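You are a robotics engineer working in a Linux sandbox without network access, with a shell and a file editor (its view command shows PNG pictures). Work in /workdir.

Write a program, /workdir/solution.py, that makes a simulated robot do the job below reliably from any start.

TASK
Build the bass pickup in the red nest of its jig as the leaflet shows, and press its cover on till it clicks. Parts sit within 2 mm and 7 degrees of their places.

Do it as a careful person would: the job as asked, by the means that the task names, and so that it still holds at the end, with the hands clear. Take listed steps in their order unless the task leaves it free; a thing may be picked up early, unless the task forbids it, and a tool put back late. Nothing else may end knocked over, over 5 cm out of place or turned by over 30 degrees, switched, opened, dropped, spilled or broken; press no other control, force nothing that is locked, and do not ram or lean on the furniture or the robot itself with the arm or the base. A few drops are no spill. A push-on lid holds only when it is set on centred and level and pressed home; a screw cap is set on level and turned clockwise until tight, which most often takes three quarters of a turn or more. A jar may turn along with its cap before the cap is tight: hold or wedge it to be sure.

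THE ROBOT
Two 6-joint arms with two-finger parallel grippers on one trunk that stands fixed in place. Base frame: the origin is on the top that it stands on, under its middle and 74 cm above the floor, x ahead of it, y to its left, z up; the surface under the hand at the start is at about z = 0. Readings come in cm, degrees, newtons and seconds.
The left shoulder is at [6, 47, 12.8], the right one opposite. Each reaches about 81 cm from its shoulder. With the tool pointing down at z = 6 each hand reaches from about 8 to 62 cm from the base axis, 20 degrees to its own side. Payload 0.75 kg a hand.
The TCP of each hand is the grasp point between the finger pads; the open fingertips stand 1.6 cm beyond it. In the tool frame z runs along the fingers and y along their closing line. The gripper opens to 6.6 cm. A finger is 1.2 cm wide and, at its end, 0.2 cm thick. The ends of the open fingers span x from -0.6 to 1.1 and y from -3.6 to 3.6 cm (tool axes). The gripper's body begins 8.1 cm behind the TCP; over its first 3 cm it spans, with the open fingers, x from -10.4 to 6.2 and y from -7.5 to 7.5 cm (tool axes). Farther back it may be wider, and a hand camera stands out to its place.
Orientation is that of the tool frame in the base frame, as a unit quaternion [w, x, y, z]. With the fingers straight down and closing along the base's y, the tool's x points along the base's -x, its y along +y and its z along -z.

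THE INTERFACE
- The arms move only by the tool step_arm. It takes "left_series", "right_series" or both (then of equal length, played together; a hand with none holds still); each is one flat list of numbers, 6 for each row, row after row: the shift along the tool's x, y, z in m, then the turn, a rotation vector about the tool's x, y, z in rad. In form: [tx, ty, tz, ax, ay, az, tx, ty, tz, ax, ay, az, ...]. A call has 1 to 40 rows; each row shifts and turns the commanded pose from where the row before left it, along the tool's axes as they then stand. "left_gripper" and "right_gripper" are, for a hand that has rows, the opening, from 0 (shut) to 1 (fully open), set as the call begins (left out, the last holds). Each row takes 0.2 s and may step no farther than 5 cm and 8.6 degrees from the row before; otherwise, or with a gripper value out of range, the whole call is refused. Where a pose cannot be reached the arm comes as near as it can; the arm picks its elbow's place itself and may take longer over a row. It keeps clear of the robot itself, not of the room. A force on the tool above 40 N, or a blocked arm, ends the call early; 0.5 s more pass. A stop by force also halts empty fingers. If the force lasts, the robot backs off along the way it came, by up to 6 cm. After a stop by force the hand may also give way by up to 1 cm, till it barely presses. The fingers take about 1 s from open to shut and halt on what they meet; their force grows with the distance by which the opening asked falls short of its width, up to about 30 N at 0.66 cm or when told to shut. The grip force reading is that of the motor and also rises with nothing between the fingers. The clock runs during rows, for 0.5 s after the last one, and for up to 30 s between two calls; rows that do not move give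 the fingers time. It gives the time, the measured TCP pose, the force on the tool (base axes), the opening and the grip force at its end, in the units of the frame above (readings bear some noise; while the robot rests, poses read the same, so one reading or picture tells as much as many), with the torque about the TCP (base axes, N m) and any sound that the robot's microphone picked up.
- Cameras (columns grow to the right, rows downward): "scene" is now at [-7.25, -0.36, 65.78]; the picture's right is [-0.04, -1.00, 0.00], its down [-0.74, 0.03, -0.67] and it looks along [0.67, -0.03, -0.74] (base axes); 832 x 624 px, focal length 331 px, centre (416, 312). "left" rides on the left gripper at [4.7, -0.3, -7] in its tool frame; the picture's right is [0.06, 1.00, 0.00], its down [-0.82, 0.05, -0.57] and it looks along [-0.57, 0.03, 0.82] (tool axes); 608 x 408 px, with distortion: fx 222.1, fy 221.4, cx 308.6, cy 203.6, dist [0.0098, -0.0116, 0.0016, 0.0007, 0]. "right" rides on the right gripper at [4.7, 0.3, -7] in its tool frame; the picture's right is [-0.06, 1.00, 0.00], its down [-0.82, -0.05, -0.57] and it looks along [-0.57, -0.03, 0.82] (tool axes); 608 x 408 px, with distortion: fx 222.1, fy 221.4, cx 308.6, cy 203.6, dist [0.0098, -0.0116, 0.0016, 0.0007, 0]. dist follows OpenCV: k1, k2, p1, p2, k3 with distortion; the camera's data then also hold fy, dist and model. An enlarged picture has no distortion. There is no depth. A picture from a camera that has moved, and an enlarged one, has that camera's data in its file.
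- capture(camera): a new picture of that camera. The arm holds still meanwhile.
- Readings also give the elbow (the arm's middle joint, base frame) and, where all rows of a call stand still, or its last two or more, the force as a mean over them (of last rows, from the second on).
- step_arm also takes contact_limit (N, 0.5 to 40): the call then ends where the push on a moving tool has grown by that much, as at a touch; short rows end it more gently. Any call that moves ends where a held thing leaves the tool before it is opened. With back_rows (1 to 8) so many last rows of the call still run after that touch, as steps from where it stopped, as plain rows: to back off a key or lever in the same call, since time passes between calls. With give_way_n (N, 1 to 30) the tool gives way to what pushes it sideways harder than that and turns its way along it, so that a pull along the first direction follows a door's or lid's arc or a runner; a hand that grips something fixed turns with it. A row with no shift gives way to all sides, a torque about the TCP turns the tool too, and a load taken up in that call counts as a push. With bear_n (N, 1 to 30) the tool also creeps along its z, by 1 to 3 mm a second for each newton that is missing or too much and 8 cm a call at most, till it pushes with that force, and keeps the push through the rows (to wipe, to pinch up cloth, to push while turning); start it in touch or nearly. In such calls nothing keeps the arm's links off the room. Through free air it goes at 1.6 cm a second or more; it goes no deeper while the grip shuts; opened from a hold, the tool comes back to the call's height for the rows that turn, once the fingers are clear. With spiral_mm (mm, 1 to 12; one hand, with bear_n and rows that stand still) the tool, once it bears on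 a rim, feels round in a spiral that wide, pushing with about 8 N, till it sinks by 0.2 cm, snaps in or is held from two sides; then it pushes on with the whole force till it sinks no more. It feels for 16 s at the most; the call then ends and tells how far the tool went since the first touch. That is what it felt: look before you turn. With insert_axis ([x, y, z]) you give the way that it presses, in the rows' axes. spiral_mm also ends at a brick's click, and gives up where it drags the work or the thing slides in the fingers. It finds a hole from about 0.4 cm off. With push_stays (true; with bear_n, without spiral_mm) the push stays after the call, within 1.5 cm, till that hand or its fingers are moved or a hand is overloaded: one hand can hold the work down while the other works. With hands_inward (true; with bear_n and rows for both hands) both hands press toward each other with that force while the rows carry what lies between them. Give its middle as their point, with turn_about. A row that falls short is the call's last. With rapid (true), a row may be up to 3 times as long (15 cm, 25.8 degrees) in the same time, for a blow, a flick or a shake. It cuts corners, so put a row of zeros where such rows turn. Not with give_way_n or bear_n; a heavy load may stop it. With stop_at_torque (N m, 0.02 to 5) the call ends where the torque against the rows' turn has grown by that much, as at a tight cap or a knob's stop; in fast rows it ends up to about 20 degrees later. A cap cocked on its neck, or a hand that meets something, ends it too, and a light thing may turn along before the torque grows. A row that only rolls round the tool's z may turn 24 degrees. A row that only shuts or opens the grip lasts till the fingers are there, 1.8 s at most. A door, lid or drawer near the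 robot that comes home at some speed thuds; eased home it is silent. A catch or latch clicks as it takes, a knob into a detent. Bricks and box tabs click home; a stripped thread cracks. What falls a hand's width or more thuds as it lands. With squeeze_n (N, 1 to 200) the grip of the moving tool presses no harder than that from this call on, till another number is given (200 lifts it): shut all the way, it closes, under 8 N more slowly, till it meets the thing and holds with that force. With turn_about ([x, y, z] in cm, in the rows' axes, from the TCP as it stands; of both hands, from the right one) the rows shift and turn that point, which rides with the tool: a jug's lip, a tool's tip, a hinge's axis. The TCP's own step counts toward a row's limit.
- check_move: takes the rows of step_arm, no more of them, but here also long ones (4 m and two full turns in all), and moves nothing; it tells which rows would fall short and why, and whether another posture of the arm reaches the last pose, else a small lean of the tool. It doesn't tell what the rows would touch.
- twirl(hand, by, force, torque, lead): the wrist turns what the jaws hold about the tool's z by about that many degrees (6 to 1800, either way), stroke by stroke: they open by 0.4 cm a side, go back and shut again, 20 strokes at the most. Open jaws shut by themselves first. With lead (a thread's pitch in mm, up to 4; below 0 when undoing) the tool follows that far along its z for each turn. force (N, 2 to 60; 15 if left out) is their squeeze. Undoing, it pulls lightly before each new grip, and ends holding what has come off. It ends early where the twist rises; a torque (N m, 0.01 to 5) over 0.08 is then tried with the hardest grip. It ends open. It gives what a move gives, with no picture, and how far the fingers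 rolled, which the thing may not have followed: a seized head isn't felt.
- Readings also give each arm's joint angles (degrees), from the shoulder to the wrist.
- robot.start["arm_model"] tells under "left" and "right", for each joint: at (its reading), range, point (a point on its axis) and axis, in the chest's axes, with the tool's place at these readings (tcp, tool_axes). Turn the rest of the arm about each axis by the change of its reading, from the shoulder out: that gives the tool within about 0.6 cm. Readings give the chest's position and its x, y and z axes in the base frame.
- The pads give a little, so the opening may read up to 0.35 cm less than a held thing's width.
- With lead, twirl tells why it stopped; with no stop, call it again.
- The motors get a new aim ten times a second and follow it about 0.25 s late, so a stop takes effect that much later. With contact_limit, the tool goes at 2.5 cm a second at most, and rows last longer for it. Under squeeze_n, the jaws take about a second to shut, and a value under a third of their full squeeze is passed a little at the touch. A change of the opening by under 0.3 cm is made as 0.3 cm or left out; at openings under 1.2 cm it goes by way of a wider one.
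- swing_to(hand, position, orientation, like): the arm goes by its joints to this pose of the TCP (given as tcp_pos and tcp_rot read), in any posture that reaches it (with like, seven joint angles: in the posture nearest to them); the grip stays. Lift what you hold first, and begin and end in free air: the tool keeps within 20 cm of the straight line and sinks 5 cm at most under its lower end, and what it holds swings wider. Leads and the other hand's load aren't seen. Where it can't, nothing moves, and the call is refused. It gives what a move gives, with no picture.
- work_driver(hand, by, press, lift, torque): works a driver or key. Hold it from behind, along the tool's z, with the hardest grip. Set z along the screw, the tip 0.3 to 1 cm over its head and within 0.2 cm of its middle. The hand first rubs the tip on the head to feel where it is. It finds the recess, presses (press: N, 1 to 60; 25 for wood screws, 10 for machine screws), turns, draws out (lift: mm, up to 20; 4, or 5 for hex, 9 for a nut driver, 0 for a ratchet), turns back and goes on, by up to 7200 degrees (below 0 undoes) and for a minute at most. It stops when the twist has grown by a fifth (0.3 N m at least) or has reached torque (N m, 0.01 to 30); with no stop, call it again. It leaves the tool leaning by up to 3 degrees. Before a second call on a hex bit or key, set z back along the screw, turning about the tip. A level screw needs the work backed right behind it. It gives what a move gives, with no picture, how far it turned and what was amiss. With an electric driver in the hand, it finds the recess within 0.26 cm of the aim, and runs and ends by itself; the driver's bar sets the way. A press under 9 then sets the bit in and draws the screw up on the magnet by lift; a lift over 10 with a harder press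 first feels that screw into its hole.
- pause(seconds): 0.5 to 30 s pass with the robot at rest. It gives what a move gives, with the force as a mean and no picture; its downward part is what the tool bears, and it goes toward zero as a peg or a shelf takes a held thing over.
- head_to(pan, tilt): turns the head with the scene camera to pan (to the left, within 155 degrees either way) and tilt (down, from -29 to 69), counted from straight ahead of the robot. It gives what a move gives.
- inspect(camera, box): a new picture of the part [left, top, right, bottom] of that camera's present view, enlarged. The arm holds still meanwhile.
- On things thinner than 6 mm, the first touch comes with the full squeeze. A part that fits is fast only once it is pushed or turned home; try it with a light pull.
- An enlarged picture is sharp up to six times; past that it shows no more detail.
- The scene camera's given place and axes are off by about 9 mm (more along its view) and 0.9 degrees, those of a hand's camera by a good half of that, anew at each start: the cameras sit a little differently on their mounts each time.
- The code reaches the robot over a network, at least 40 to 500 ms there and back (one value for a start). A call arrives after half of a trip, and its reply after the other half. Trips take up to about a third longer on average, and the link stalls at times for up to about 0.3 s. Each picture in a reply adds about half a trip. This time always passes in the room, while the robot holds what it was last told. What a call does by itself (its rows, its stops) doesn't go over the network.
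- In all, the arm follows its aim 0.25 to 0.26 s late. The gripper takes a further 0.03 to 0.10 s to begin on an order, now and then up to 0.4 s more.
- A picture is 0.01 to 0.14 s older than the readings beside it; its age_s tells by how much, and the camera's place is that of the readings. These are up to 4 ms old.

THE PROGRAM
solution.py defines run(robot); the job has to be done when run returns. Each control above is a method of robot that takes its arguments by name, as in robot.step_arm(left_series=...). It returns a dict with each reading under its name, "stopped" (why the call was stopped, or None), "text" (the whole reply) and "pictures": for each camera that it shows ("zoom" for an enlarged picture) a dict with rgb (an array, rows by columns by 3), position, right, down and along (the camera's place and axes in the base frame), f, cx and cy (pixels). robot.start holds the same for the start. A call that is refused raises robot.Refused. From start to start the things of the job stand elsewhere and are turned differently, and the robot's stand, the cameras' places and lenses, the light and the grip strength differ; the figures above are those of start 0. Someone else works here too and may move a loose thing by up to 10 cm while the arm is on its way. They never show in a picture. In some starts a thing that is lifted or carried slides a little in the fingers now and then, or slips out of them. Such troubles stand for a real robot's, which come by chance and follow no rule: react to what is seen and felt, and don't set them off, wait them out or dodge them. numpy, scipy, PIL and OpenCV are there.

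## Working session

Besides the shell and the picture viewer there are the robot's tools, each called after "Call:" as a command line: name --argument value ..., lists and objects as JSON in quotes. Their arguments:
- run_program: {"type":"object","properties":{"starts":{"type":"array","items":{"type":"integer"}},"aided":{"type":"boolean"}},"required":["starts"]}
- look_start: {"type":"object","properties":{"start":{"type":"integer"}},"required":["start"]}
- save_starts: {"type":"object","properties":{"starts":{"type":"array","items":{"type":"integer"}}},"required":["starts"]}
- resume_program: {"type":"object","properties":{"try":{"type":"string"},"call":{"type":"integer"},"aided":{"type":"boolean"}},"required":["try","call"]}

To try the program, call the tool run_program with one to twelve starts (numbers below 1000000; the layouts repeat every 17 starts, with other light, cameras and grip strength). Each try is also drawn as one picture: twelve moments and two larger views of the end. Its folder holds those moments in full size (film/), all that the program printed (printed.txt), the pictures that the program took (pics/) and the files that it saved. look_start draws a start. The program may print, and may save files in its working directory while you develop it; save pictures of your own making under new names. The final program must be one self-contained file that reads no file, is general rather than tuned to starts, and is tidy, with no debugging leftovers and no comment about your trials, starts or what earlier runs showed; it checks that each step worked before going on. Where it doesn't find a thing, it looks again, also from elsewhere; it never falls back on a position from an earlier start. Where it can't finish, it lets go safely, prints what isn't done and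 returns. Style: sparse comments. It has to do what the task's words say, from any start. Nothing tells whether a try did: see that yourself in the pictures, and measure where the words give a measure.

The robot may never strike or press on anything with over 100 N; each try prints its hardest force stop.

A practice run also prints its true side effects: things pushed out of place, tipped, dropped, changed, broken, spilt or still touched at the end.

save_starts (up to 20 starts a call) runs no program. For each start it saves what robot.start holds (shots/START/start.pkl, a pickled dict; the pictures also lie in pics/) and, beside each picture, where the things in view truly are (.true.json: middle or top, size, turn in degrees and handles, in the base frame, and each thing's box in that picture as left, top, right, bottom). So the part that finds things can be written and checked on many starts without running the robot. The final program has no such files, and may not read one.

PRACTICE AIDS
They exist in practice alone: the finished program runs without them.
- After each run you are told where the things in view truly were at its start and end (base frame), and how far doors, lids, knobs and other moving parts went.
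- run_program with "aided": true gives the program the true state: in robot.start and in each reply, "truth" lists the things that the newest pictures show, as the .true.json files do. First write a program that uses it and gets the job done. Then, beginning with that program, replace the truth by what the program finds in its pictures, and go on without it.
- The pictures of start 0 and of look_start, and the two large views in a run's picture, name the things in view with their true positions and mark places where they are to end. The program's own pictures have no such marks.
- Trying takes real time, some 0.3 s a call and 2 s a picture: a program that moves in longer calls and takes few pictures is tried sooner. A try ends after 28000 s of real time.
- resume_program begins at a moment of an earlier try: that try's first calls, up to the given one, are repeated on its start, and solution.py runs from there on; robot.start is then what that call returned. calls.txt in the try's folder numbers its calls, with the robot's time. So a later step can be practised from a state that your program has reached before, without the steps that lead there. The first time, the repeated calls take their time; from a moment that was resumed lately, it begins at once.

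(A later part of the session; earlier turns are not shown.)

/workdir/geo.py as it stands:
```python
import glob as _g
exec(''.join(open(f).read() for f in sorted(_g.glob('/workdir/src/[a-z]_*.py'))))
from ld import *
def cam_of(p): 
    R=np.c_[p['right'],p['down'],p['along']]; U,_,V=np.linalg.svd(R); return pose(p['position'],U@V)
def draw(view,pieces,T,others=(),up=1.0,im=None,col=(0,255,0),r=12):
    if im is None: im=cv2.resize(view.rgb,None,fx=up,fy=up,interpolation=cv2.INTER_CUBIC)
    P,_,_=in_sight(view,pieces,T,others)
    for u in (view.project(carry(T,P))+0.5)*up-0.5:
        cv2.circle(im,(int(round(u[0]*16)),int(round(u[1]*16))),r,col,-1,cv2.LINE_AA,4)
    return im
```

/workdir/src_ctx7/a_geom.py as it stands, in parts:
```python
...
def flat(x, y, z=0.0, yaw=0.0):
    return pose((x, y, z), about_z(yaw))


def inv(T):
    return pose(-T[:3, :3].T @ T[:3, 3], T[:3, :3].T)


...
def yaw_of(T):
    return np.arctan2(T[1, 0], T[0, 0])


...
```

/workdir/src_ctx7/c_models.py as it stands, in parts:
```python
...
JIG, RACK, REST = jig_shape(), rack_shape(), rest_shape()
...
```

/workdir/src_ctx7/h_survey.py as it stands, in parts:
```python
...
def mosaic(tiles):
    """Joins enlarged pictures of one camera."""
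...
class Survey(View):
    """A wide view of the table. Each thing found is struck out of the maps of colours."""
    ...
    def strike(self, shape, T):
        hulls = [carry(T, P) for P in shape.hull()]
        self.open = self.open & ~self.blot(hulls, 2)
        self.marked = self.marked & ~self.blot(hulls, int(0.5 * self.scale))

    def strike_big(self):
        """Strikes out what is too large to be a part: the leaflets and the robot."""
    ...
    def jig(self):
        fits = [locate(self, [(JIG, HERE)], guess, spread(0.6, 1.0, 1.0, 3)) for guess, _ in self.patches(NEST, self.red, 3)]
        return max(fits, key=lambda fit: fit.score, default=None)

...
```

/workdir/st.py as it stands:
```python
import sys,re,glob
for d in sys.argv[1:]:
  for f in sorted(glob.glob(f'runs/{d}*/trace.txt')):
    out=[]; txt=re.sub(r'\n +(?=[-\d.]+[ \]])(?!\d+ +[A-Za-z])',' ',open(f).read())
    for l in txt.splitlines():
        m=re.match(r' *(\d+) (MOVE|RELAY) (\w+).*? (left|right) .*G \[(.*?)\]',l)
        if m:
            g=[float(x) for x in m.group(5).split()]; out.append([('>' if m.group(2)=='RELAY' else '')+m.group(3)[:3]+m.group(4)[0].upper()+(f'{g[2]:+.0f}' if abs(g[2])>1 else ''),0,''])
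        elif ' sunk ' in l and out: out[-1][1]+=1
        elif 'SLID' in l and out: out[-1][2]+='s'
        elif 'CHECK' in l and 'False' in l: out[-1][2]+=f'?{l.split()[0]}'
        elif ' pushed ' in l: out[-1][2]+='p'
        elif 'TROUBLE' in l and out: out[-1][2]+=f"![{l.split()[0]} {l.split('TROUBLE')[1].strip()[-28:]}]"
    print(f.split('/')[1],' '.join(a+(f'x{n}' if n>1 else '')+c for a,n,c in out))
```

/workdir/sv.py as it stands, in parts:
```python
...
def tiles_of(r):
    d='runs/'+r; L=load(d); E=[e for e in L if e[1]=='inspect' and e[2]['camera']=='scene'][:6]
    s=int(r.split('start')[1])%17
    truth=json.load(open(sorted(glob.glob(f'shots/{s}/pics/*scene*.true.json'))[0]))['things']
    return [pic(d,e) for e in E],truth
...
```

Call:
run_program --starts '[11,13,14,15,19,21,34,26]' --aided true

```text
start 11: the program ran to its end; ended at 1060 s after 550 calls; force stops 0; side effects: none; picture: runs/021_start11/film.png
truly, at the start (base frame, cm): pickup base plate middle [20.8, 12.7, 1.0], turned -36.0 degrees; bar magnet middle [23.6, 1.1, 0.5], turned 146.0 degrees; maple spacer middle [25.6, -6.5, 0.5], turned 8.0 degrees; wound coil middle [34.3, 16.5, 0.6], turned -105.0 degrees; maple spacer middle [32.9, -14.6, 0.5], turned -76.0 degrees; wound coil middle [39.8, 11.0, 0.6], turned -92.0 degrees; pole piece middle [41.8, -19.7, 1.1], turned -174.0 degrees; pole piece middle [44.0, 6.1, 1.1], turned 83.0 degrees; pole piece middle [33.1, -29.7, 1.1], turned -71.0 degrees; pole piece middle [21.4, -15.4, 1.1], turned 39.0 degrees; pole piece middle [34.2, -2.6, 1.9], turned 61.0 degrees; pole piece middle [30.0, 6.2, 1.9], turned 66.0 degrees; pole piece middle [44.9, 13.2, 1.1], turned -81.0 degrees; pole piece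 middle [45.1, -14.1, 1.1], turned 5.0 degrees; pickup cover middle [42.2, -4.9, 1.2], turned -106.0 degrees; end block middle [41.9, -36.0, 3.3], turned -10.0 degrees
truly, at the end (base frame, cm): pickup base plate middle [33.9, 3.0, 2.3], turned -90.0 degrees; bar magnet middle [33.9, 3.0, 2.1], turned 90.0 degrees; maple spacer middle [31.9, 3.0, 2.1], turned 90.0 degrees; wound coil middle [35.1, 3.0, 3.1], turned -90.0 degrees; maple spacer middle [35.9, 3.0, 2.1], turned -90.0 degrees; wound coil middle [32.7, 3.0, 3.1], turned -90.0 degrees; pole piece middle [32.7, 0.2, 3.0], turned 163.0 degrees; pole piece middle [32.7, 5.8, 3.0], turned 168.0 degrees; pole piece middle [35.1, 5.8, 3.0], turned -50.0 degrees; pole piece middle [35.1, 0.2, 3.0], turned -147.0 degrees; pole piece middle [35.1, 4.0, 3.0], turned -13.0 degrees; pole piece middle [32.7, 3.9, 3.0], turned 116.0 degrees; pickup cover middle [33.9, 3.0, 2.8], turned -90.0 degrees; transverse bar middle [30.4, -45.7, 0.8], turned 0.0 degrees; flat brace middle [27.9, -41.0, 1.1], turned 0.0 degrees; lower cross brace middle [34.9, -50.0, 0.8], turned 0.0 degrees
The pickup is built, and its cover has clicked home.
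calls 551 real 1094s cpu 39s

start 13: the program ran to its end; ended at 1124 s after 567 calls; force stops 0; side effects: none; picture: runs/021_start13/film.png
truly, at the start (base frame, cm): pickup base plate middle [6.9, 10.0, 1.0], turned -23.0 degrees; bar magnet middle [39.2, -11.9, 0.5], turned -101.0 degrees; maple spacer middle [16.3, -10.8, 0.5], turned -26.0 degrees; wound coil middle [35.0, 25.1, 0.6], turned 81.0 degrees; maple spacer middle [44.7, -5.4, 0.5], turned -178.0 degrees; wound coil middle [40.1, 5.4, 0.6], turned 91.0 degrees; pole piece middle [41.0, 17.8, 1.1], turned -164.0 degrees; pole piece middle [44.3, -13.5, 1.1], turned -87.0 degrees; pole piece middle [23.3, -1.5, 1.1], turned -110.0 degrees; pole piece middle [25.5, -6.1, 1.1], turned 165.0 degrees; pole piece middle [33.4, 14.4, 1.1], turned 128.0 degrees; pole piece middle [44.0, -0.6, 1.1], turned 169.0 degrees; pole piece middle [33.0, -15.3, 1.1], turned 18.0 degrees; pole piece middle [35.6, -9.7, 1.1], turned -125.0 degrees; pickup cover middle [6.5, -19.2, 1.2], turned 159.0 degrees; leaflet middle [59.4, -2.1, 13.3], turned -92.0 degrees
truly, at the end (base frame, cm): pickup base plate middle [33.9, 3.0, 2.3], turned -90.0 degrees; bar magnet middle [34.0, 2.9, 2.1], turned 90.0 degrees; maple spacer middle [32.0, 3.0, 2.1], turned -90.0 degrees; wound coil middle [35.2, 2.9, 3.1], turned 90.0 degrees; maple spacer middle [35.9, 2.9, 2.1], turned -90.0 degrees; wound coil middle [32.8, 3.0, 3.1], turned 90.0 degrees; pole piece middle [35.1, 0.1, 3.0], turned 19.0 degrees; pole piece middle [32.7, 3.9, 3.0], turned 27.0 degrees; pole piece middle [35.1, 3.9, 3.0], turned -136.0 degrees; pole piece middle [35.2, 5.7, 3.0], turned -86.0 degrees; pole piece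 middle [35.2, 2.0, 3.0], turned -93.0 degrees; pole piece middle [32.7, 5.8, 3.0], turned 77.0 degrees; pole piece middle [32.8, 2.0, 3.0], turned -69.0 degrees; pole piece middle [32.8, 0.1, 3.0], turned -170.0 degrees; pickup cover middle [6.5, -19.2, 1.2], turned 159.0 degrees; transverse bar middle [30.4, -45.7, 0.8], turned 0.0 degrees
TROUBLE no cover is to be seen
TROUBLE there is no way to get the cover to its place
TROUBLE there is no way to get the cover to its place
TROUBLE there is no way to get the cover to its place
TROUBLE there is no way to get the cover to its place
TROUBLE there is no way to get the cover to its place
TROUBLE there is no way to get the cover to its place
TROUBLE there is no way to get the cover to its place
Not done: cover - at last, there is no way to get the cover to its place
calls 568 real 1209s cpu 110s

start 14: the program ran to its end; ended at 1076 s after 515 calls; force stops 0; side effects: none; picture: runs/021_start14/film.png
truly, at the start (base frame, cm): pickup base plate middle [41.5, -1.2, 1.4], turned -71.0 degrees; bar magnet middle [26.7, 6.3, 0.5], turned -109.0 degrees; maple spacer middle [29.5, -29.4, 0.5], turned 41.0 degrees; wound coil middle [40.0, 14.0, 0.6], turned -165.0 degrees; maple spacer middle [43.0, -14.5, 0.5], turned -48.0 degrees; wound coil middle [33.6, 30.5, 0.6], turned -99.0 degrees; pole piece middle [29.0, 24.1, 1.1], turned 88.0 degrees; pole piece middle [29.1, -5.7, 1.1], turned 167.0 degrees; pole piece middle [10.6, -20.5, 1.1], turned -150.0 degrees; pole piece middle [12.5, -8.0, 1.1], turned 154.0 degrees; pole piece middle [16.4, 0.1, 1.1], turned 36.0 degrees; pole piece middle [23.8, 13.3, 1.1], turned 16.0 degrees; pole piece middle [20.0, 7.3, 1.1], turned -3.0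 degrees; pole piece middle [33.1, -10.2, 1.1], turned -140.0 degrees; pickup cover middle [53.0, -22.5, 1.2], turned 164.0 degrees; leaflet middle [58.8, 5.1, 13.3], turned -86.0 degrees
truly, at the end (base frame, cm): pickup base plate middle [33.9, 3.0, 2.3], turned -90.0 degrees; bar magnet middle [33.9, 3.0, 2.1], turned -90.0 degrees; maple spacer middle [35.9, 3.0, 2.1], turned 90.0 degrees; wound coil middle [32.7, 3.0, 3.1], turned 90.0 degrees; maple spacer middle [31.9, 3.0, 2.1], turned -90.0 degrees; wound coil middle [35.1, 3.0, 3.1], turned 90.0 degrees; pole piece middle [35.1, 0.2, 3.0], turned 171.0 degrees; pole piece middle [32.7, 4.0, 3.0], turned 73.0 degrees; pole piece middle [32.7, 5.9, 3.0], turned 116.0 degrees; pole piece middle [35.1, 5.9, 3.0], turned -12.0 degrees; pole piece middle [35.1, 4.0, 3.0], turned -71.0 degrees; pole piece middle [32.7, 0.2, 3.0], turned 67.0 degrees; pickup cover middle [33.9, 3.0, 2.8], turned 90.0 degrees; transverse bar middle [30.4, -45.7, 0.8], turned 0.0 degrees; flat brace middle [27.9, -41.0, 1.1], turned 0.0 degrees; lower cross brace middle [34.9, -50.0, 0.8], turned 0.0 degrees
TROUBLE the spacer is not in its place
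The pickup is built, and its cover has clicked home.
calls 516 real 1072s cpu 44s

start 15: the program ran to its end; ended at 1203 s after 529 calls; force stops 0; side effects: none; picture: runs/021_start15/film.png
truly, at the start (base frame, cm): pickup base plate middle [19.3, 6.9, 1.0], turned -13.0 degrees; bar magnet middle [44.4, -1.7, 0.5], turned -91.0 degrees; maple spacer middle [43.1, -16.3, 0.5], turned -44.0 degrees; wound coil middle [42.7, 25.0, 0.6], turned -136.0 degrees; maple spacer middle [38.3, -33.5, 0.5], turned 95.0 degrees; wound coil middle [33.0, 34.2, 0.6], turned -141.0 degrees; pole piece middle [32.6, -18.1, 1.1], turned -171.0 degrees; pole piece middle [33.2, 13.5, 1.1], turned 95.0 degrees; pole piece middle [29.4, 16.8, 1.1], turned 0.0 degrees; pole piece middle [30.4, -26.8, 1.1], turned -144.0 degrees; pole piece middle [21.7, -30.9, 1.1], turned -163.0 degrees; pole piece middle [37.1, -10.6, 1.1], turned 76.0 degrees; pole piece middle [38.2, 10.2, 1.9], turned 12.0 degrees; pole piece middle [14.7, -14.7, 1.1], turned -103.0 degrees; pickup cover middle [14.4, -25.2, 1.2], turned -127.0 degrees; end block middle [41.9, -36.0, 3.3], turned -10.0 degrees
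truly, at the end (base frame, cm): pickup base plate middle [33.9, 3.1, 2.3], turned -90.0 degrees; maple spacer middle [31.9, 3.0, 2.1], turned 90.0 degrees; wound coil middle [35.2, 3.1, 3.1], turned -90.0 degrees; maple spacer middle [35.9, 3.1, 2.1], turned -90.0 degrees; wound coil middle [32.8, 3.1, 3.1], turned 90.0 degrees; pole piece middle [32.8, 6.0, 3.0], turned 118.0 degrees; pole piece middle [35.1, 0.2, 3.0], turned -171.0 degrees; pole piece middle [35.1, 4.0, 3.0], turned -90.0 degrees; pole piece middle [32.8, 2.1, 3.0], turned 164.0 degrees; pole piece middle [32.7, 4.1, 3.0], turned -17.0 degrees; pole piece middle [32.8, 0.2, 3.0], turned -56.0 degrees; pole piece middle [35.1, 2.1, 3.0], turned 62.0 degrees; pole piece middle [35.1, 5.9, 3.0], turned -109.0 degrees; pickup cover middle [33.9, 3.1, 2.8], turned 90.0 degrees; transverse bar middle [30.4, -45.7, 0.8], turned 0.0 degrees; flat brace middle [27.9, -41.0, 1.1], turned 0.0 degrees
TROUBLE the spacer is not where it was
The pickup is built, and its cover has clicked home.
calls 530 real 1229s cpu 45s

start 19: the program ran to its end; ended at 1108 s after 565 calls; force stops 0; side effects: none; picture: runs/021_start19/film.png
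truly, at the start (base frame, cm): pickup base plate middle [20.3, 20.8, 1.4], turned -108.0 degrees; bar magnet middle [23.2, 9.9, 0.5], turned 123.0 degrees; maple spacer middle [21.8, 0.1, 0.5], turned -72.0 degrees; wound coil middle [44.6, 4.1, 0.6], turned 128.0 degrees; maple spacer middle [22.6, -14.0, 0.5], turned 88.0 degrees; wound coil middle [33.3, 23.5, 0.6], turned 159.0 degrees; pole piece middle [37.3, -9.4, 1.1], turned 175.0 degrees; pole piece middle [36.3, 13.4, 1.1], turned -15.0 degrees; pole piece middle [29.5, -29.2, 1.1], turned 117.0 degrees; pole piece middle [31.1, -7.7, 1.1], turned 170.0 degrees; pole piece middle [14.4, -7.0, 1.1], turned -171.0 degrees; pole piece middle [37.6, 3.7, 1.9], turned 65.0 degrees; pole piece middle [19.5, -9.8, 1.1], turned -169.0 degrees; pole piece middle [17.1, -21.5, 1.1], turned -153.0 degrees; pickup cover middle [41.5, -16.9, 1.2], turned -58.0 degrees; end block middle [41.9, -36.0, 3.3], turned -10.0 degrees
truly, at the end (base frame, cm): pickup base plate middle [33.9, 3.0, 2.4], turned -90.0 degrees; bar magnet middle [34.0, 3.0, 2.1], turned 90.0 degrees; maple spacer middle [32.0, 3.1, 2.1], turned -90.0 degrees; wound coil middle [32.8, 3.1, 3.2], turned 90.0 degrees; maple spacer middle [35.9, 3.1, 2.2], turned -90.0 degrees; wound coil middle [35.2, 3.1, 3.2], turned 90.0 degrees; pole piece middle [32.7, 2.1, 3.0], turned -67.0 degrees; pole piece middle [35.1, 0.2, 3.1], turned 138.0 degrees; pole piece middle [32.8, 4.0, 3.0], turned 66.0 degrees; pole piece middle [32.8, 5.9, 3.0], turned 171.0 degrees; pole piece middle [35.2, 4.0, 3.1], turned -64.0 degrees; pole piece middle [35.1, 2.1, 3.1], turned -11.0 degrees; pole piece middle [35.1, 5.9, 3.1], turned -166.0 degrees; pickup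 cover middle [33.9, 3.0, 2.9], turned -90.0 degrees; transverse bar middle [30.4, -45.7, 0.8], turned 0.0 degrees; flat brace middle [27.9, -41.0, 1.1], turned 0.0 degrees
TROUBLE the coil is not where it was
The pickup is built, and its cover has clicked home.
calls 566 real 1178s cpu 46s

start 21: the program ran to its end; ended at 510 s after 237 calls; force stops 0; side effects: none; picture: runs/021_start21/film.png
truly, at the start (base frame, cm): pickup base plate middle [23.5, 19.0, 1.0], turned -1.0 degrees; bar magnet middle [14.2, 16.5, 0.5], turned -84.0 degrees; maple spacer middle [36.3, -16.6, 0.5], turned 82.0 degrees; wound coil middle [41.6, 14.4, 0.6], turned -66.0 degrees; maple spacer middle [37.9, 23.4, 0.5], turned 23.0 degrees; wound coil middle [36.7, 44.8, 0.6], turned -31.0 degrees; pole piece middle [47.9, -9.5, 1.1], turned 43.0 degrees; pole piece middle [28.6, 37.0, 1.1], turned 11.0 degrees; pole piece middle [21.3, 0.2, 1.1], turned -127.0 degrees; pole piece middle [18.2, -12.6, 1.1], turned 77.0 degrees; pole piece middle [26.5, -19.9, 1.1], turned -119.0 degrees; pole piece middle [42.4, -20.1, 1.1], turned -140.0 degrees; pole piece middle [31.6, 7.3, 1.9], turned 170.0 degrees; pole piece middle [38.1, -3.1, 1.1], turned -130.0 degrees; pickup cover middle [18.7, 5.5, 1.2], turned -180.0 degrees; end block middle [41.9, -26.0, 3.3], turned -10.0 degrees
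truly, at the end (base frame, cm): pickup base plate middle [33.9, 13.0, 2.4], turned -90.0 degrees; bar magnet middle [34.0, 13.0, 2.1], turned -90.0 degrees; maple spacer middle [36.3, -16.6, 0.5], turned 82.0 degrees; wound coil middle [41.6, 14.4, 0.6], turned -66.0 degrees; maple spacer middle [32.0, 12.9, 2.1], turned -90.0 degrees; wound coil middle [36.7, 44.8, 0.6], turned -31.0 degrees; pole piece middle [47.9, -9.5, 1.1], turned 43.0 degrees; pole piece middle [28.6, 37.0, 1.1], turned 11.0 degrees; pole piece middle [21.3, 0.2, 1.1], turned -127.0 degrees; pole piece middle [18.2, -12.6, 1.1], turned 77.0 degrees; pole piece middle [26.5, -19.9, 1.1], turned -119.0 degrees; pole piece middle [42.4, -20.1, 1.1], turned -140.0 degrees; pole piece middle [43.3, 28.9, 1.1], turned 87.0 degrees; pole piece middle [38.1, -3.1, 1.1], turned -130.0 degrees; pickup cover middle [18.7, 5.5, 1.2], turned -180.0 degrees; lower cross brace middle [34.9, -40.0, 0.8], turned 0.0 degrees
TROUBLE the base plate is not in its place
TROUBLE there is no way to get the spacer to its place
TROUBLE there is no way to get the spacer to its place
TROUBLE the spacer is not where it was
TROUBLE there is no way to get the spacer to its place
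Not done: spacer, coil, coil, pole piece, pole piece, pole piece, pole piece, pole piece, pole piece, pole piece, pole piece, cover - at last, there is no way to get the spacer to its place
calls 238 real 478s cpu 86s

start 34: the program ran to its end; ended at 989 s after 488 calls; force stops 0; side effects: none; picture: runs/021_start34/film.png
truly, at the start (base frame, cm): pickup base plate middle [20.1, 5.5, 1.0], turned -66.0 degrees; bar magnet middle [35.1, -3.9, 0.5], turned -31.0 degrees; maple spacer middle [45.7, 18.6, 0.5], turned 144.0 degrees; wound coil middle [18.3, 22.3, 0.6], turned -168.0 degrees; maple spacer middle [16.4, -20.3, 0.5], turned 75.0 degrees; wound coil middle [34.4, 35.3, 0.6], turned -112.0 degrees; pole piece middle [47.1, 5.2, 1.1], turned -54.0 degrees; pole piece middle [20.9, -21.3, 1.1], turned 67.0 degrees; pole piece middle [38.4, -10.4, 1.1], turned -39.0 degrees; pole piece middle [29.1, -15.7, 1.1], turned -160.0 degrees; pole piece middle [35.7, 25.6, 1.1], turned -94.0 degrees; pole piece middle [62.0, -4.6, 1.1], turned 9.0 degrees; pole piece middle [19.8, 14.4, 1.1], turned 159.0 degrees; pickup cover middle [45.4, -4.8, 1.2], turned -103.0 degrees; short finger brace middle [33.4, -26.5, 0.6], turned 0.0 degrees; long finger brace middle [24.4, -26.5, 0.6], turned 0.0 degrees
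truly, at the end (base frame, cm): pickup base plate middle [33.9, 13.0, 2.4], turned -90.0 degrees; bar magnet middle [33.9, 13.1, 2.1], turned 90.0 degrees; maple spacer middle [31.9, 13.0, 2.1], turned 90.0 degrees; wound coil middle [35.1, 13.0, 3.2], turned 90.0 degrees; wound coil middle [32.8, 13.0, 3.2], turned -90.0 degrees; pole piece middle [32.8, 12.1, 3.0], turned -11.0 degrees; pole piece middle [32.8, 10.2, 3.0], turned 27.0 degrees; pole piece middle [32.8, 14.0, 3.0], turned 148.0 degrees; pole piece middle [35.2, 12.1, 3.1], turned 149.0 degrees; pole piece middle [35.2, 10.2, 3.1], turned 1.0 degrees; pole piece middle [35.2, 14.0, 3.1], turned 91.0 degrees; pickup cover middle [33.9, 13.0, 2.9], turned -90.0 degrees; lower cross brace middle [34.9, -40.0, 0.8], turned 0.0 degrees; transverse bar middle [30.4, -35.7, 0.8], turned 0.0 degrees; flat brace middle [27.9, -31.0, 1.1], turned 0.0 degrees; long finger brace middle [24.4, -26.5, 0.6], turned 0.0 degrees
The pickup is built, and its cover has clicked home.
calls 489 real 1036s cpu 40s

start 26: the program ran to its end; ended at 1104 s after 513 calls; force stops 0; side effects: none; picture: runs/021_start26/film.png
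truly, at the start (base frame, cm): pickup base plate middle [24.6, 19.9, 1.4], turned 0.0 degrees; bar magnet middle [46.0, 12.2, 0.5], turned 66.0 degrees; maple spacer middle [22.0, -4.0, 0.5], turned 85.0 degrees; wound coil middle [12.5, -5.2, 0.6], turned 131.0 degrees; maple spacer middle [39.4, -31.3, 0.5], turned 78.0 degrees; wound coil middle [40.3, 21.2, 0.6], turned 159.0 degrees; pole piece middle [29.0, -31.6, 1.1], turned 8.0 degrees; pole piece middle [33.2, -13.6, 1.1], turned -66.0 degrees; pole piece middle [46.1, -8.4, 1.1], turned -35.0 degrees; pole piece middle [35.3, 8.5, 1.1], turned -42.0 degrees; pole piece middle [42.8, -6.7, 1.1], turned -36.0 degrees; pole piece middle [21.5, 3.6, 1.1], turned -12.0 degrees; pole piece middle [21.1, -22.1, 1.1], turned 125.0 degrees; pole piece middle [14.4, -13.3, 1.1], turned 84.0 degrees; pickup cover middle [42.1, -21.4, 1.2], turned -109.0 degrees; end block middle [41.9, -41.0, 3.3], turned -10.0 degrees
truly, at the end (base frame, cm): pickup base plate middle [33.9, -1.9, 2.4], turned 90.0 degrees; bar magnet middle [34.0, -1.9, 2.2], turned 90.0 degrees; wound coil middle [35.2, -2.0, 3.2], turned 90.0 degrees; maple spacer middle [32.0, -1.9, 2.1], turned 90.0 degrees; wound coil middle [32.8, -1.9, 3.2], turned -90.0 degrees; pole piece middle [35.2, -1.0, 3.1], turned -41.0 degrees; pole piece middle [32.8, 0.9, 3.1], turned -134.0 degrees; pole piece middle [32.7, -2.9, 3.0], turned -101.0 degrees; pole piece middle [35.2, 0.9, 3.1], turned -159.0 degrees; pole piece middle [32.8, -1.0, 3.1], turned 101.0 degrees; pole piece middle [35.2, -4.8, 3.0], turned -38.0 degrees; pole piece middle [32.7, -4.8, 3.0], turned -53.0 degrees; pole piece middle [35.2, -2.9, 3.1], turned 167.0 degrees; pickup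 cover middle [33.9, -1.9, 2.9], turned -90.0 degrees; flat brace middle [27.9, -46.0, 1.1], turned 0.0 degrees; transverse bar middle [30.4, -50.7, 0.8], turned 0.0 degrees
TROUBLE the cover is not where it was
The pickup is built, and its cover has clicked home.
calls 514 real 1165s cpu 40s
```

```bash
cd /workdir; python3 st.py 021; grep -n -E "MOVE|RELAY|TROUBLE|SUSPECT|found|CHECK" runs/021_start21/trace.txt | cut -c1-230 | tail -60
```

```text
021_start11 >polR >polL basL magL spaLx2 spaR-8 coiL coiLx3 polL polL polL polL polR polR-8 polR-16 polR-16 covR-8p
021_start13 basLx2 magR-8 spaR-8 spaR-8 coiL coiL polL-8 polL polL polL polR polR-8x2s polR-16 polL-16![518 no cover is to be seen]![526 o get the cover to its place]![533 o get the cover to its place]![540 o get the cover to its place]![547 o get the cover to its place]![554 o get the cover to its place]![561 o get the cover to its place]![568 o get the cover to its place]
021_start14 basR-8 magL spaRs spaR-8?161![161 e spacer is not in its place]?164 spaL coiL coiL polL-8 polL polL polL polR polLx2 polL-8 polR-16 covR-8p
021_start15 basL magR-8x2 >polL spaR-8x3s spaR-8![175 e spacer is not where it was] spaR-8 coiL coiL polL-8 polLs polLx3 polL-25 polR polR-8 polR-16 polR-16 covR-8p
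021_start19 >polL basLx2 magL spaL >spaR spaLx3 coiL![213 the coil is not where it was] coiL coiL polL-8 polL polL polL-8 polR-8 polR-8x2 polR-16 polL-16 covR-8p
021_start21 >polL basL?92![92 se plate is not in its place]?95 basL magL spaL >spaR-35![185  get the spacer to its place] >spaR-35![195  get the spacer to its place] >spaR+43 >spaR-35 >spaR >spaR-6 >spaR-6![217 e spacer is not where it was] >spaR-35![227  get the spacer to its place] >spaR-35
021_start26 basL-8x2 magL-8 spaR spaR coiR coiL-8 polR polR polR polL-8 polR polRx4 polR polR-8 covR![462 he cover is not where it was] covRp
021_start34 basL magL-8 spaL spaL-35 coiL coiL polLx2 polL polL polL-8x2 polR-25 polR-35 polL-35 >polR+45 polL covR-35p
23:  46 found rest 1 of 1 [25.6 29.1 -0.1  0.6]
24:  46 found magnet 1 of 1 [14.4 16.1  0.2  0.9]
25:  46 found spacer 1 of 2 [ 36.2 -45.9   0.1   0.7]
26:  46 found pole piece 8 of 8 [47.9 -9.9  0.   0.7] [28.8 36.7  0.   0.7] [38.2 -3.5  0.   0.7] [ 42.4 -20.5   0.    0.7] [ 18.3 -13.    0.    0.7] [ 26.6 -20.3  -0.    0.6] [31.8  6.9  0.8  0.8] [21.5 -0.3 -0.   0.5]
27:  46 SUSPECT spacer [38.17 23.   -0.03] 0.01 0.64 TRUE maple spacer [-0.27, 0.41, 0.08] tilt 0
31:  48 RELAY pole piece left 0.01 [31.8  6.9  0.8] [43.5 28.5] G [0.  1.2 0.  0. ] 1.95
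50:  67 MOVE base plate left 0.02 [23.8 18.7 -0. ] [34.1 12.6] G [0.  0.3 0.  0. ] 5.80
79:  92 CHECK base plate False 0.42 0.28 0.70 0.38 TRUE pickup base plate [-0.22, 0.26, 0.2] tilt 2
80:  92 TROUBLE the base plate is not in its place
85:  95 CHECK base plate False 0.40 0.29 0.72 0.40 TRUE pickup base plate [-0.24, 0.29, 0.2] tilt 2
86: 103 found rack 1 of 1 [27.8 -6.9 -0.   0.9]
87: 103 found cover 1 of 1 [18.9  5.2  0.1  0.8]
88: 103 found coil 2 of 2 [41.9 13.9 -0.1  0.9] [37.2 44.5 -0.1  0.9]
89: 103 found rest 1 of 1 [25.7 29.2 -0.2  0.6]
90: 103 found magnet 1 of 1 [14.5 16.2  0.1  0.9]
91: 103 found spacer 1 of 2 [ 36.1 -45.8   0.1   0.7]
92: 103 found pole piece 8 of 8 [29.  36.7  0.   0.7] [47.9 -9.9  0.   0.7] [38.2 -3.5  0.   0.7] [ 42.3 -20.5   0.    0.7] [43.6 28.5  0.   0.7] [ 18.3 -12.9   0.    0.7] [ 26.5 -20.2  -0.    0.6] [21.4 -0.2  0.   0.5]
93: 103 MOVE base plate left 0.04 [34.1 12.5  1.6] [34.2 12.6] G [0.  0.3 0.  0. ] 5.80
122: 131 CHECK base plate True 0.71 0.12 0.72 0.04 TRUE pickup base plate [-0.25, 0.39, 0.09] tilt 0
123: 131 MOVE magnet left 0.03 [14.5 16.2  0. ] [34.2 12.6] G [0.  0.4 0.  0. ] 2.19
152: 162 CHECK magnet True 0.93 0.04 0.94 0.04 TRUE bar magnet [-0.22, 0.43, 0.02] tilt 0
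153: 162 MOVE spacer left 0.13 [38.3 22.9 -0. ] [32.2 12.6] G [0.  0.4 0.  0. ] 1.50
180: 182 CHECK spacer True 0.92 0.05 0.92 0.06 TRUE maple spacer [-0.21, 0.33, 0.07] tilt 0
181: 182 RELAY spacer right 9.29 [ 36.  -45.8   0.2] [15. 21.] G [ -0.    0.8 -35.   84.5] 6.60
187: 185 TROUBLE there is no way to get the spacer to its place
188: 193 found rack 1 of 1 [27.8 -6.9 -0.   0.9]
189: 193 found cover 1 of 1 [18.8  5.2  0.1  0.8]
190: 193 found coil 2 of 2 [37.2 44.5 -0.1  0.9] [41.9 13.9 -0.   0.9]
191: 193 found rest 1 of 1 [25.7 29.1 -0.1  0.6]
192: 193 found spacer 1 of 1 [ 36.1 -45.9   0.1   0.7]
193: 193 found pole piece 8 of 8 [48.  -9.9  0.   0.7] [28.9 36.7  0.   0.7] [ 42.4 -20.6   0.    0.7] [43.6 28.5  0.   0.7] [38.2 -3.5  0.   0.7] [ 18.2 -12.9   0.    0.7] [ 26.5 -20.2  -0.    0.6] [21.4 -0.2 -0.   0.5]
194: 193 RELAY spacer right 9.30 [ 36.  -45.8   0.2] [15. 21.] G [ -0.    0.8 -35.   84.5] 6.60
200: 195 TROUBLE there is no way to get the spacer to its place
201: 203 found rack 1 of 1 [27.8 -6.9 -0.   0.9]
202: 203 found cover 1 of 1 [18.8  5.2  0.1  0.8]
203: 203 found coil 2 of 2 [41.9 13.9 -0.   0.9] [37.2 44.5 -0.1  0.9]
204: 203 found rest 1 of 1 [25.7 29.1 -0.1  0.6]
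205: 203 found spacer 1 of 1 [ 36.1 -45.9   0.1   0.7]
206: 203 found pole piece 8 of 8 [28.9 36.7  0.   0.7] [ 48.  -10.    0.    0.7] [ 42.4 -20.6   0.    0.7] [43.6 28.5  0.   0.7] [38.2 -3.5  0.   0.7] [ 18.2 -12.9   0.    0.7] [ 26.5 -20.2   0.    0.7] [21.4 -0.2 -0.   0.5]
207: 203 RELAY spacer right 11.62 [ 36.  -45.8   0.2] [15. 21.] G [ 0.   0.6 42.7 82. ] 6.60
213: 205 RELAY spacer right 8.51 [ 35.7 -44.8   0.8] [15. 21.] G [  0.    0.8 -35.   84.5] 6.60
219: 208 RELAY spacer right 2.05 [ 36.3 -44.9   0.3] [15. -3.] G [ 0.   0.4  0.  89.5] 6.60
225: 211 RELAY spacer right 2.85 [ 36.1 -44.5   0.7] [15. -3.] G [ 0.   0.3 -6.2 89.4] 6.60
231: 213 RELAY spacer right 3.10 [ 36.6 -44.3   0.3] [15. -3.] G [-0.   0.5 -6.2 89.4] 6.60
238: 217 TROUBLE the spacer is not where it was
239: 225 found rack 1 of 1 [27.8 -6.9 -0.   0.9]
240: 225 found cover 1 of 1 [18.8  5.2  0.1  0.8]
241: 225 found coil 2 of 2 [41.9 13.9 -0.   0.9] [37.2 44.5 -0.1  0.9]
242: 225 found rest 1 of 1 [25.7 29.1 -0.1  0.6]
243: 225 found spacer 1 of 1 [ 36.1 -45.9   0.1   0.7]
244: 225 found pole piece 8 of 8 [48.  -9.9  0.   0.7] [29.  36.7  0.   0.7] [ 42.4 -20.6   0.    0.7] [43.6 28.5  0.   0.7] [38.3 -3.5  0.   0.7] [ 18.3 -12.9   0.    0.7] [ 26.5 -20.2   0.    0.6] [21.4 -0.2 -0.   0.5]
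245: 225 RELAY spacer right 9.29 [ 36.  -45.8   0.2] [15. 21.] G [ -0.    0.8 -35.   84.5] 6.60
251: 227 TROUBLE there is no way to get the spacer to its place
252: 235 found rack 1 of 1 [27.8 -6.9 -0.   0.9]
253: 235 found cover 1 of 1 [18.8  5.2  0.1  0.8]
254: 235 found coil 2 of 2 [41.9 13.9 -0.   0.9] [37.2 44.5 -0.1  0.9]
255: 235 found rest 1 of 1 [25.7 29.1 -0.1  0.6]
256: 235 found spacer 1 of 1 [ 36.1 -45.9   0.1   0.7]
257: 235 found pole piece 8 of 8 [48.  -9.9  0.   0.7] [28.9 36.7  0.   0.7] [ 42.4 -20.6   0.    0.7] [38.3 -3.5  0.   0.7] [43.6 28.5  0.   0.7] [ 18.2 -12.9   0.    0.7] [ 26.5 -20.2   0.    0.6] [21.4 -0.2 -0.   0.5]
258: 235 RELAY spacer right 9.29 [ 36.  -45.8   0.2] [15. 21.] G [ -0.    0.8 -35.   84.5] 6.60
```

View /workdir/runs/021_start21/film.png

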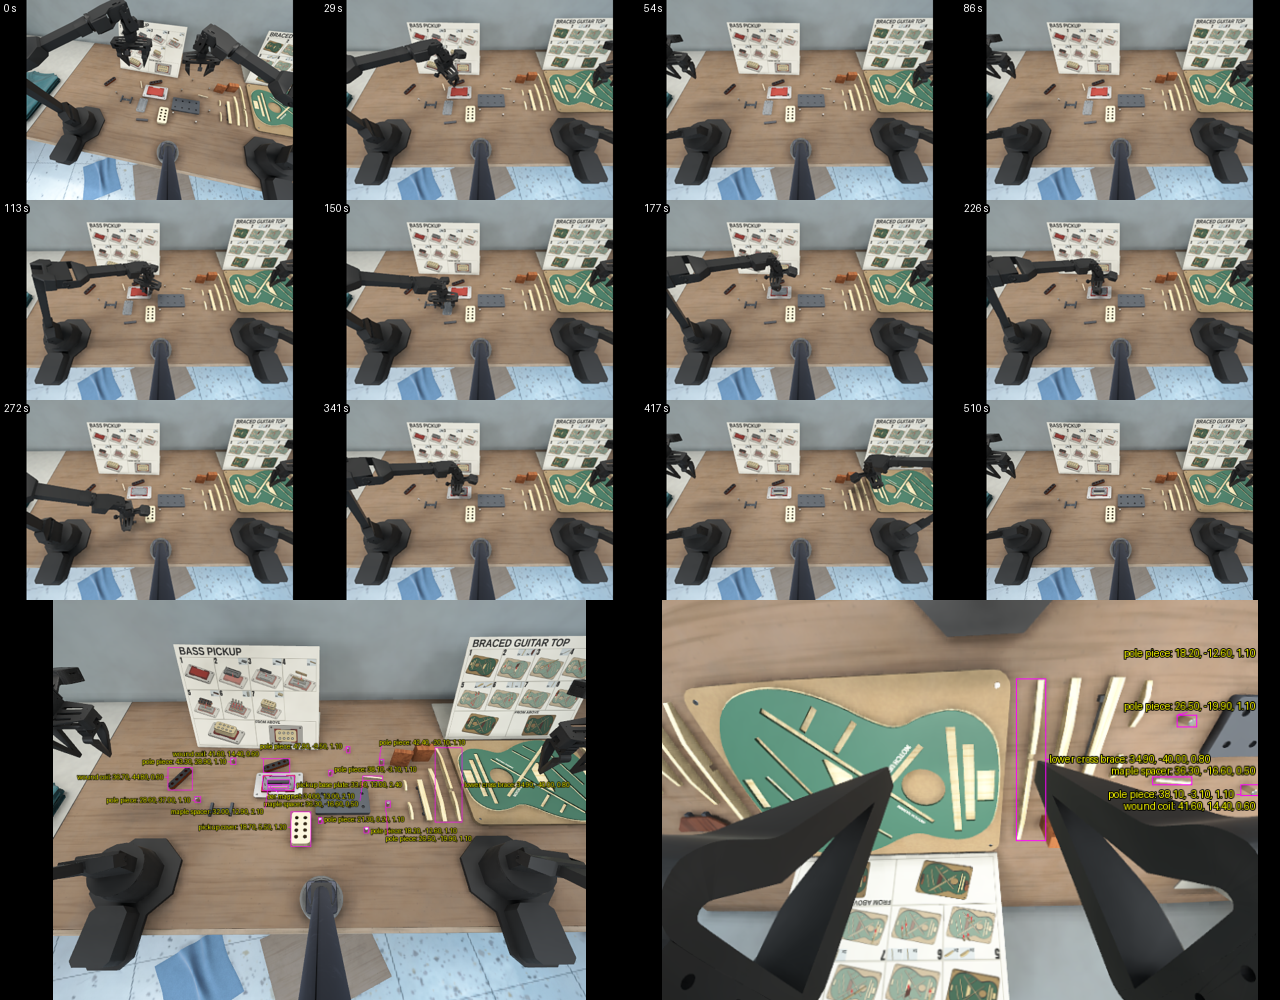

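View /workdir/runs/021_start13/film.png

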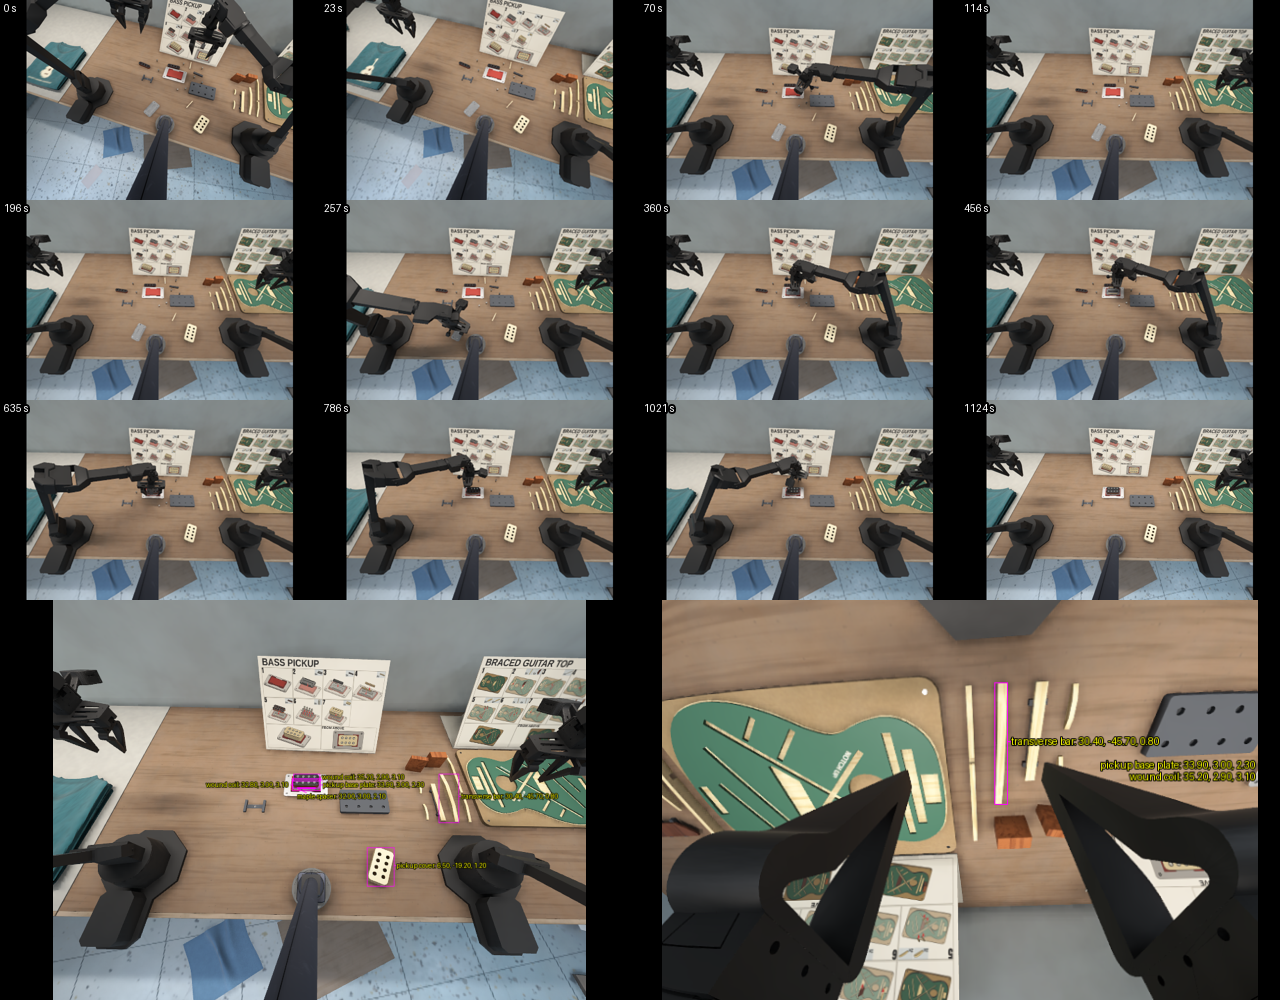

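```bash
cd /workdir; grep -n -E "RELAY|TROUBLE|SUSPECT|found|rummage" runs/021_start13/trace.txt | cut -c1-200 | head -60; python3 - <<'E'
from sv import *
for r in ('021_start13','021_start21'):
    T,truth=tiles_of(r); S=Survey(mosaic(T),cam_of(T[0])); j=S.jig()
    S.camera=flat(*j.T[:2,3],0,yaw_of(j.T))@inv(j.T)@S.camera; J=flat(*j.T[:2,3],0,yaw_of(j.T))
    S.strike(JIG,J); S.strike_big()
    im=S.rgb.copy(); im[~S.open]=im[~S.open]*0.6; im[S.pale>0.5,2]=255; im[S.pale>0.5,1]=0
    cv2.imwrite(f'v/sv_{r}.png',im[:,:,::-1]); print(im.shape)
E
```

```text
19:  46 found rack 1 of 1 [ 27.  -16.5   0.2   0.9]
20:  46 found base plate 1 of 1 [ 6.3 10.1 -0.   0.9]
21:  46 found cover 0 of 1
22:  46 found coil 2 of 2 [34.5 25.2 -0.1  0.9] [39.6  5.5 -0.   0.9]
23:  46 found rest 1 of 1 [24.9 19.6 -0.1  0.7]
24:  46 found magnet 1 of 1 [ 38.6 -11.9   0.1   0.9]
25:  46 found spacer 2 of 2 [ 15.7 -10.8  -0.    0.9] [43.9 -5.5  0.2  0.9]
26:  46 found pole piece 8 of 8 [40.4 17.9  0.   0.8] [32.9 14.4  0.   0.8] [24.9 -6.1 -0.   0.7] [35.  -9.7  0.   0.8] [ 32.5 -15.3  -0.    0.7] [22.7 -1.4  0.   0.8] [ 43.8 -13.5   0.    0.7] [43.4 
27:  46 rummage cover
29:  51 rummage cover
31:  57 rummage cover [ 51.17 -14.58   0.75   0.49]
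33:  63 rummage cover
35:  69 rummage cover [48.1  16.43  0.32  0.94] [ 34.79 -48.7    0.31   0.85] [ 34.87 -49.08   0.43   0.75]
36:  69 SUSPECT cover [48.1  16.43  0.32] 0.17 3.10 TRUE pole piece [-7.0, 1.55, -0.35] tilt 0
41:  71 SUSPECT cover [ 34.79 -48.7    0.31] 0.27 0.74 TRUE pole piece [-2.01, 33.62, -0.32] tilt 0
47:  79 rummage cover
49:  85 rummage cover [  4.46 -23.72   0.15   0.98] [  4.48 -23.69   0.13   0.98]
50:  85 SUSPECT cover [  4.46 -23.72   0.15] 0.02 inf TRUE pickup cover [2.06, 4.54, -0.1] tilt 0
52:  91 rummage cover [ 24.57 -39.97   0.28   0.97] [  6.06 -19.13   0.1    0.74] [  6.05 -19.13   0.09   0.74]
53:  91 SUSPECT cover [ 24.57 -39.97   0.28] 0.14 0.75 TRUE short finger brace [8.85, 3.32, -0.82] tilt 0
59:  99 rummage cover
61: 104 rummage cover [39.41 12.48  1.3   0.87] [ 45.05 -37.29   0.26   0.65] [ 38.81 -38.66   0.1    0.45]
62: 104 SUSPECT cover [39.41 12.48  1.3 ] 0.16 0.85 TRUE pole piece [1.58, 5.5, -1.34] tilt 0
67: 106 SUSPECT cover [ 45.05 -37.29   0.26] 0.07 0.74 TRUE pole piece [-0.71, 23.85, -0.31] tilt 0
566: 518 TROUBLE no cover is to be seen
567: 526 found rack 1 of 1 [ 27.3 -16.5   0.1   1. ]
568: 526 found cover 1 of 1 [  6.2 -19.2   0.1   1. ]
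569: 526 found rest 1 of 1 [25.1 19.5 -0.1  0.7]
570: 526 TROUBLE there is no way to get the cover to its place
571: 533 found rack 1 of 1 [ 27.3 -16.5   0.1   1. ]
572: 533 found cover 1 of 1 [  6.2 -19.2   0.1   1. ]
573: 533 found rest 1 of 1 [25.1 19.5 -0.1  0.7]
574: 533 TROUBLE there is no way to get the cover to its place
575: 540 found rack 1 of 1 [ 27.4 -16.5   0.1   1. ]
576: 540 found cover 1 of 1 [  6.2 -19.2   0.    1. ]
577: 540 found rest 1 of 1 [25.1 19.5 -0.1  0.7]
578: 540 TROUBLE there is no way to get the cover to its place
579: 547 found rack 1 of 1 [ 27.4 -16.5   0.    1. ]
580: 547 found cover 1 of 1 [  6.2 -19.2   0.    1. ]
581: 547 found rest 1 of 1 [25.1 19.5 -0.1  0.7]
582: 547 TROUBLE there is no way to get the cover to its place
583: 554 found rack 1 of 1 [ 27.4 -16.5   0.    1. ]
584: 554 found cover 1 of 1 [  6.2 -19.2   0.    1. ]
585: 554 found rest 1 of 1 [25.1 19.5 -0.1  0.7]
586: 554 TROUBLE there is no way to get the cover to its place
587: 561 found rack 1 of 1 [ 27.4 -16.5   0.    1. ]
588: 561 found cover 1 of 1 [  6.2 -19.2   0.    1. ]
589: 561 found rest 1 of 1 [25.1 19.5 -0.1  0.7]
590: 561 TROUBLE there is no way to get the cover to its place
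591: 568 found rack 1 of 1 [ 27.4 -16.5   0.    1. ]
592: 568 found cover 1 of 1 [  6.2 -19.2   0.    1. ]
593: 568 found rest 1 of 1 [25.1 19.5 -0.1  0.7]
594: 568 TROUBLE there is no way to get the cover to its place
(1144, 2144, 3)
(1140, 2146, 3)
```

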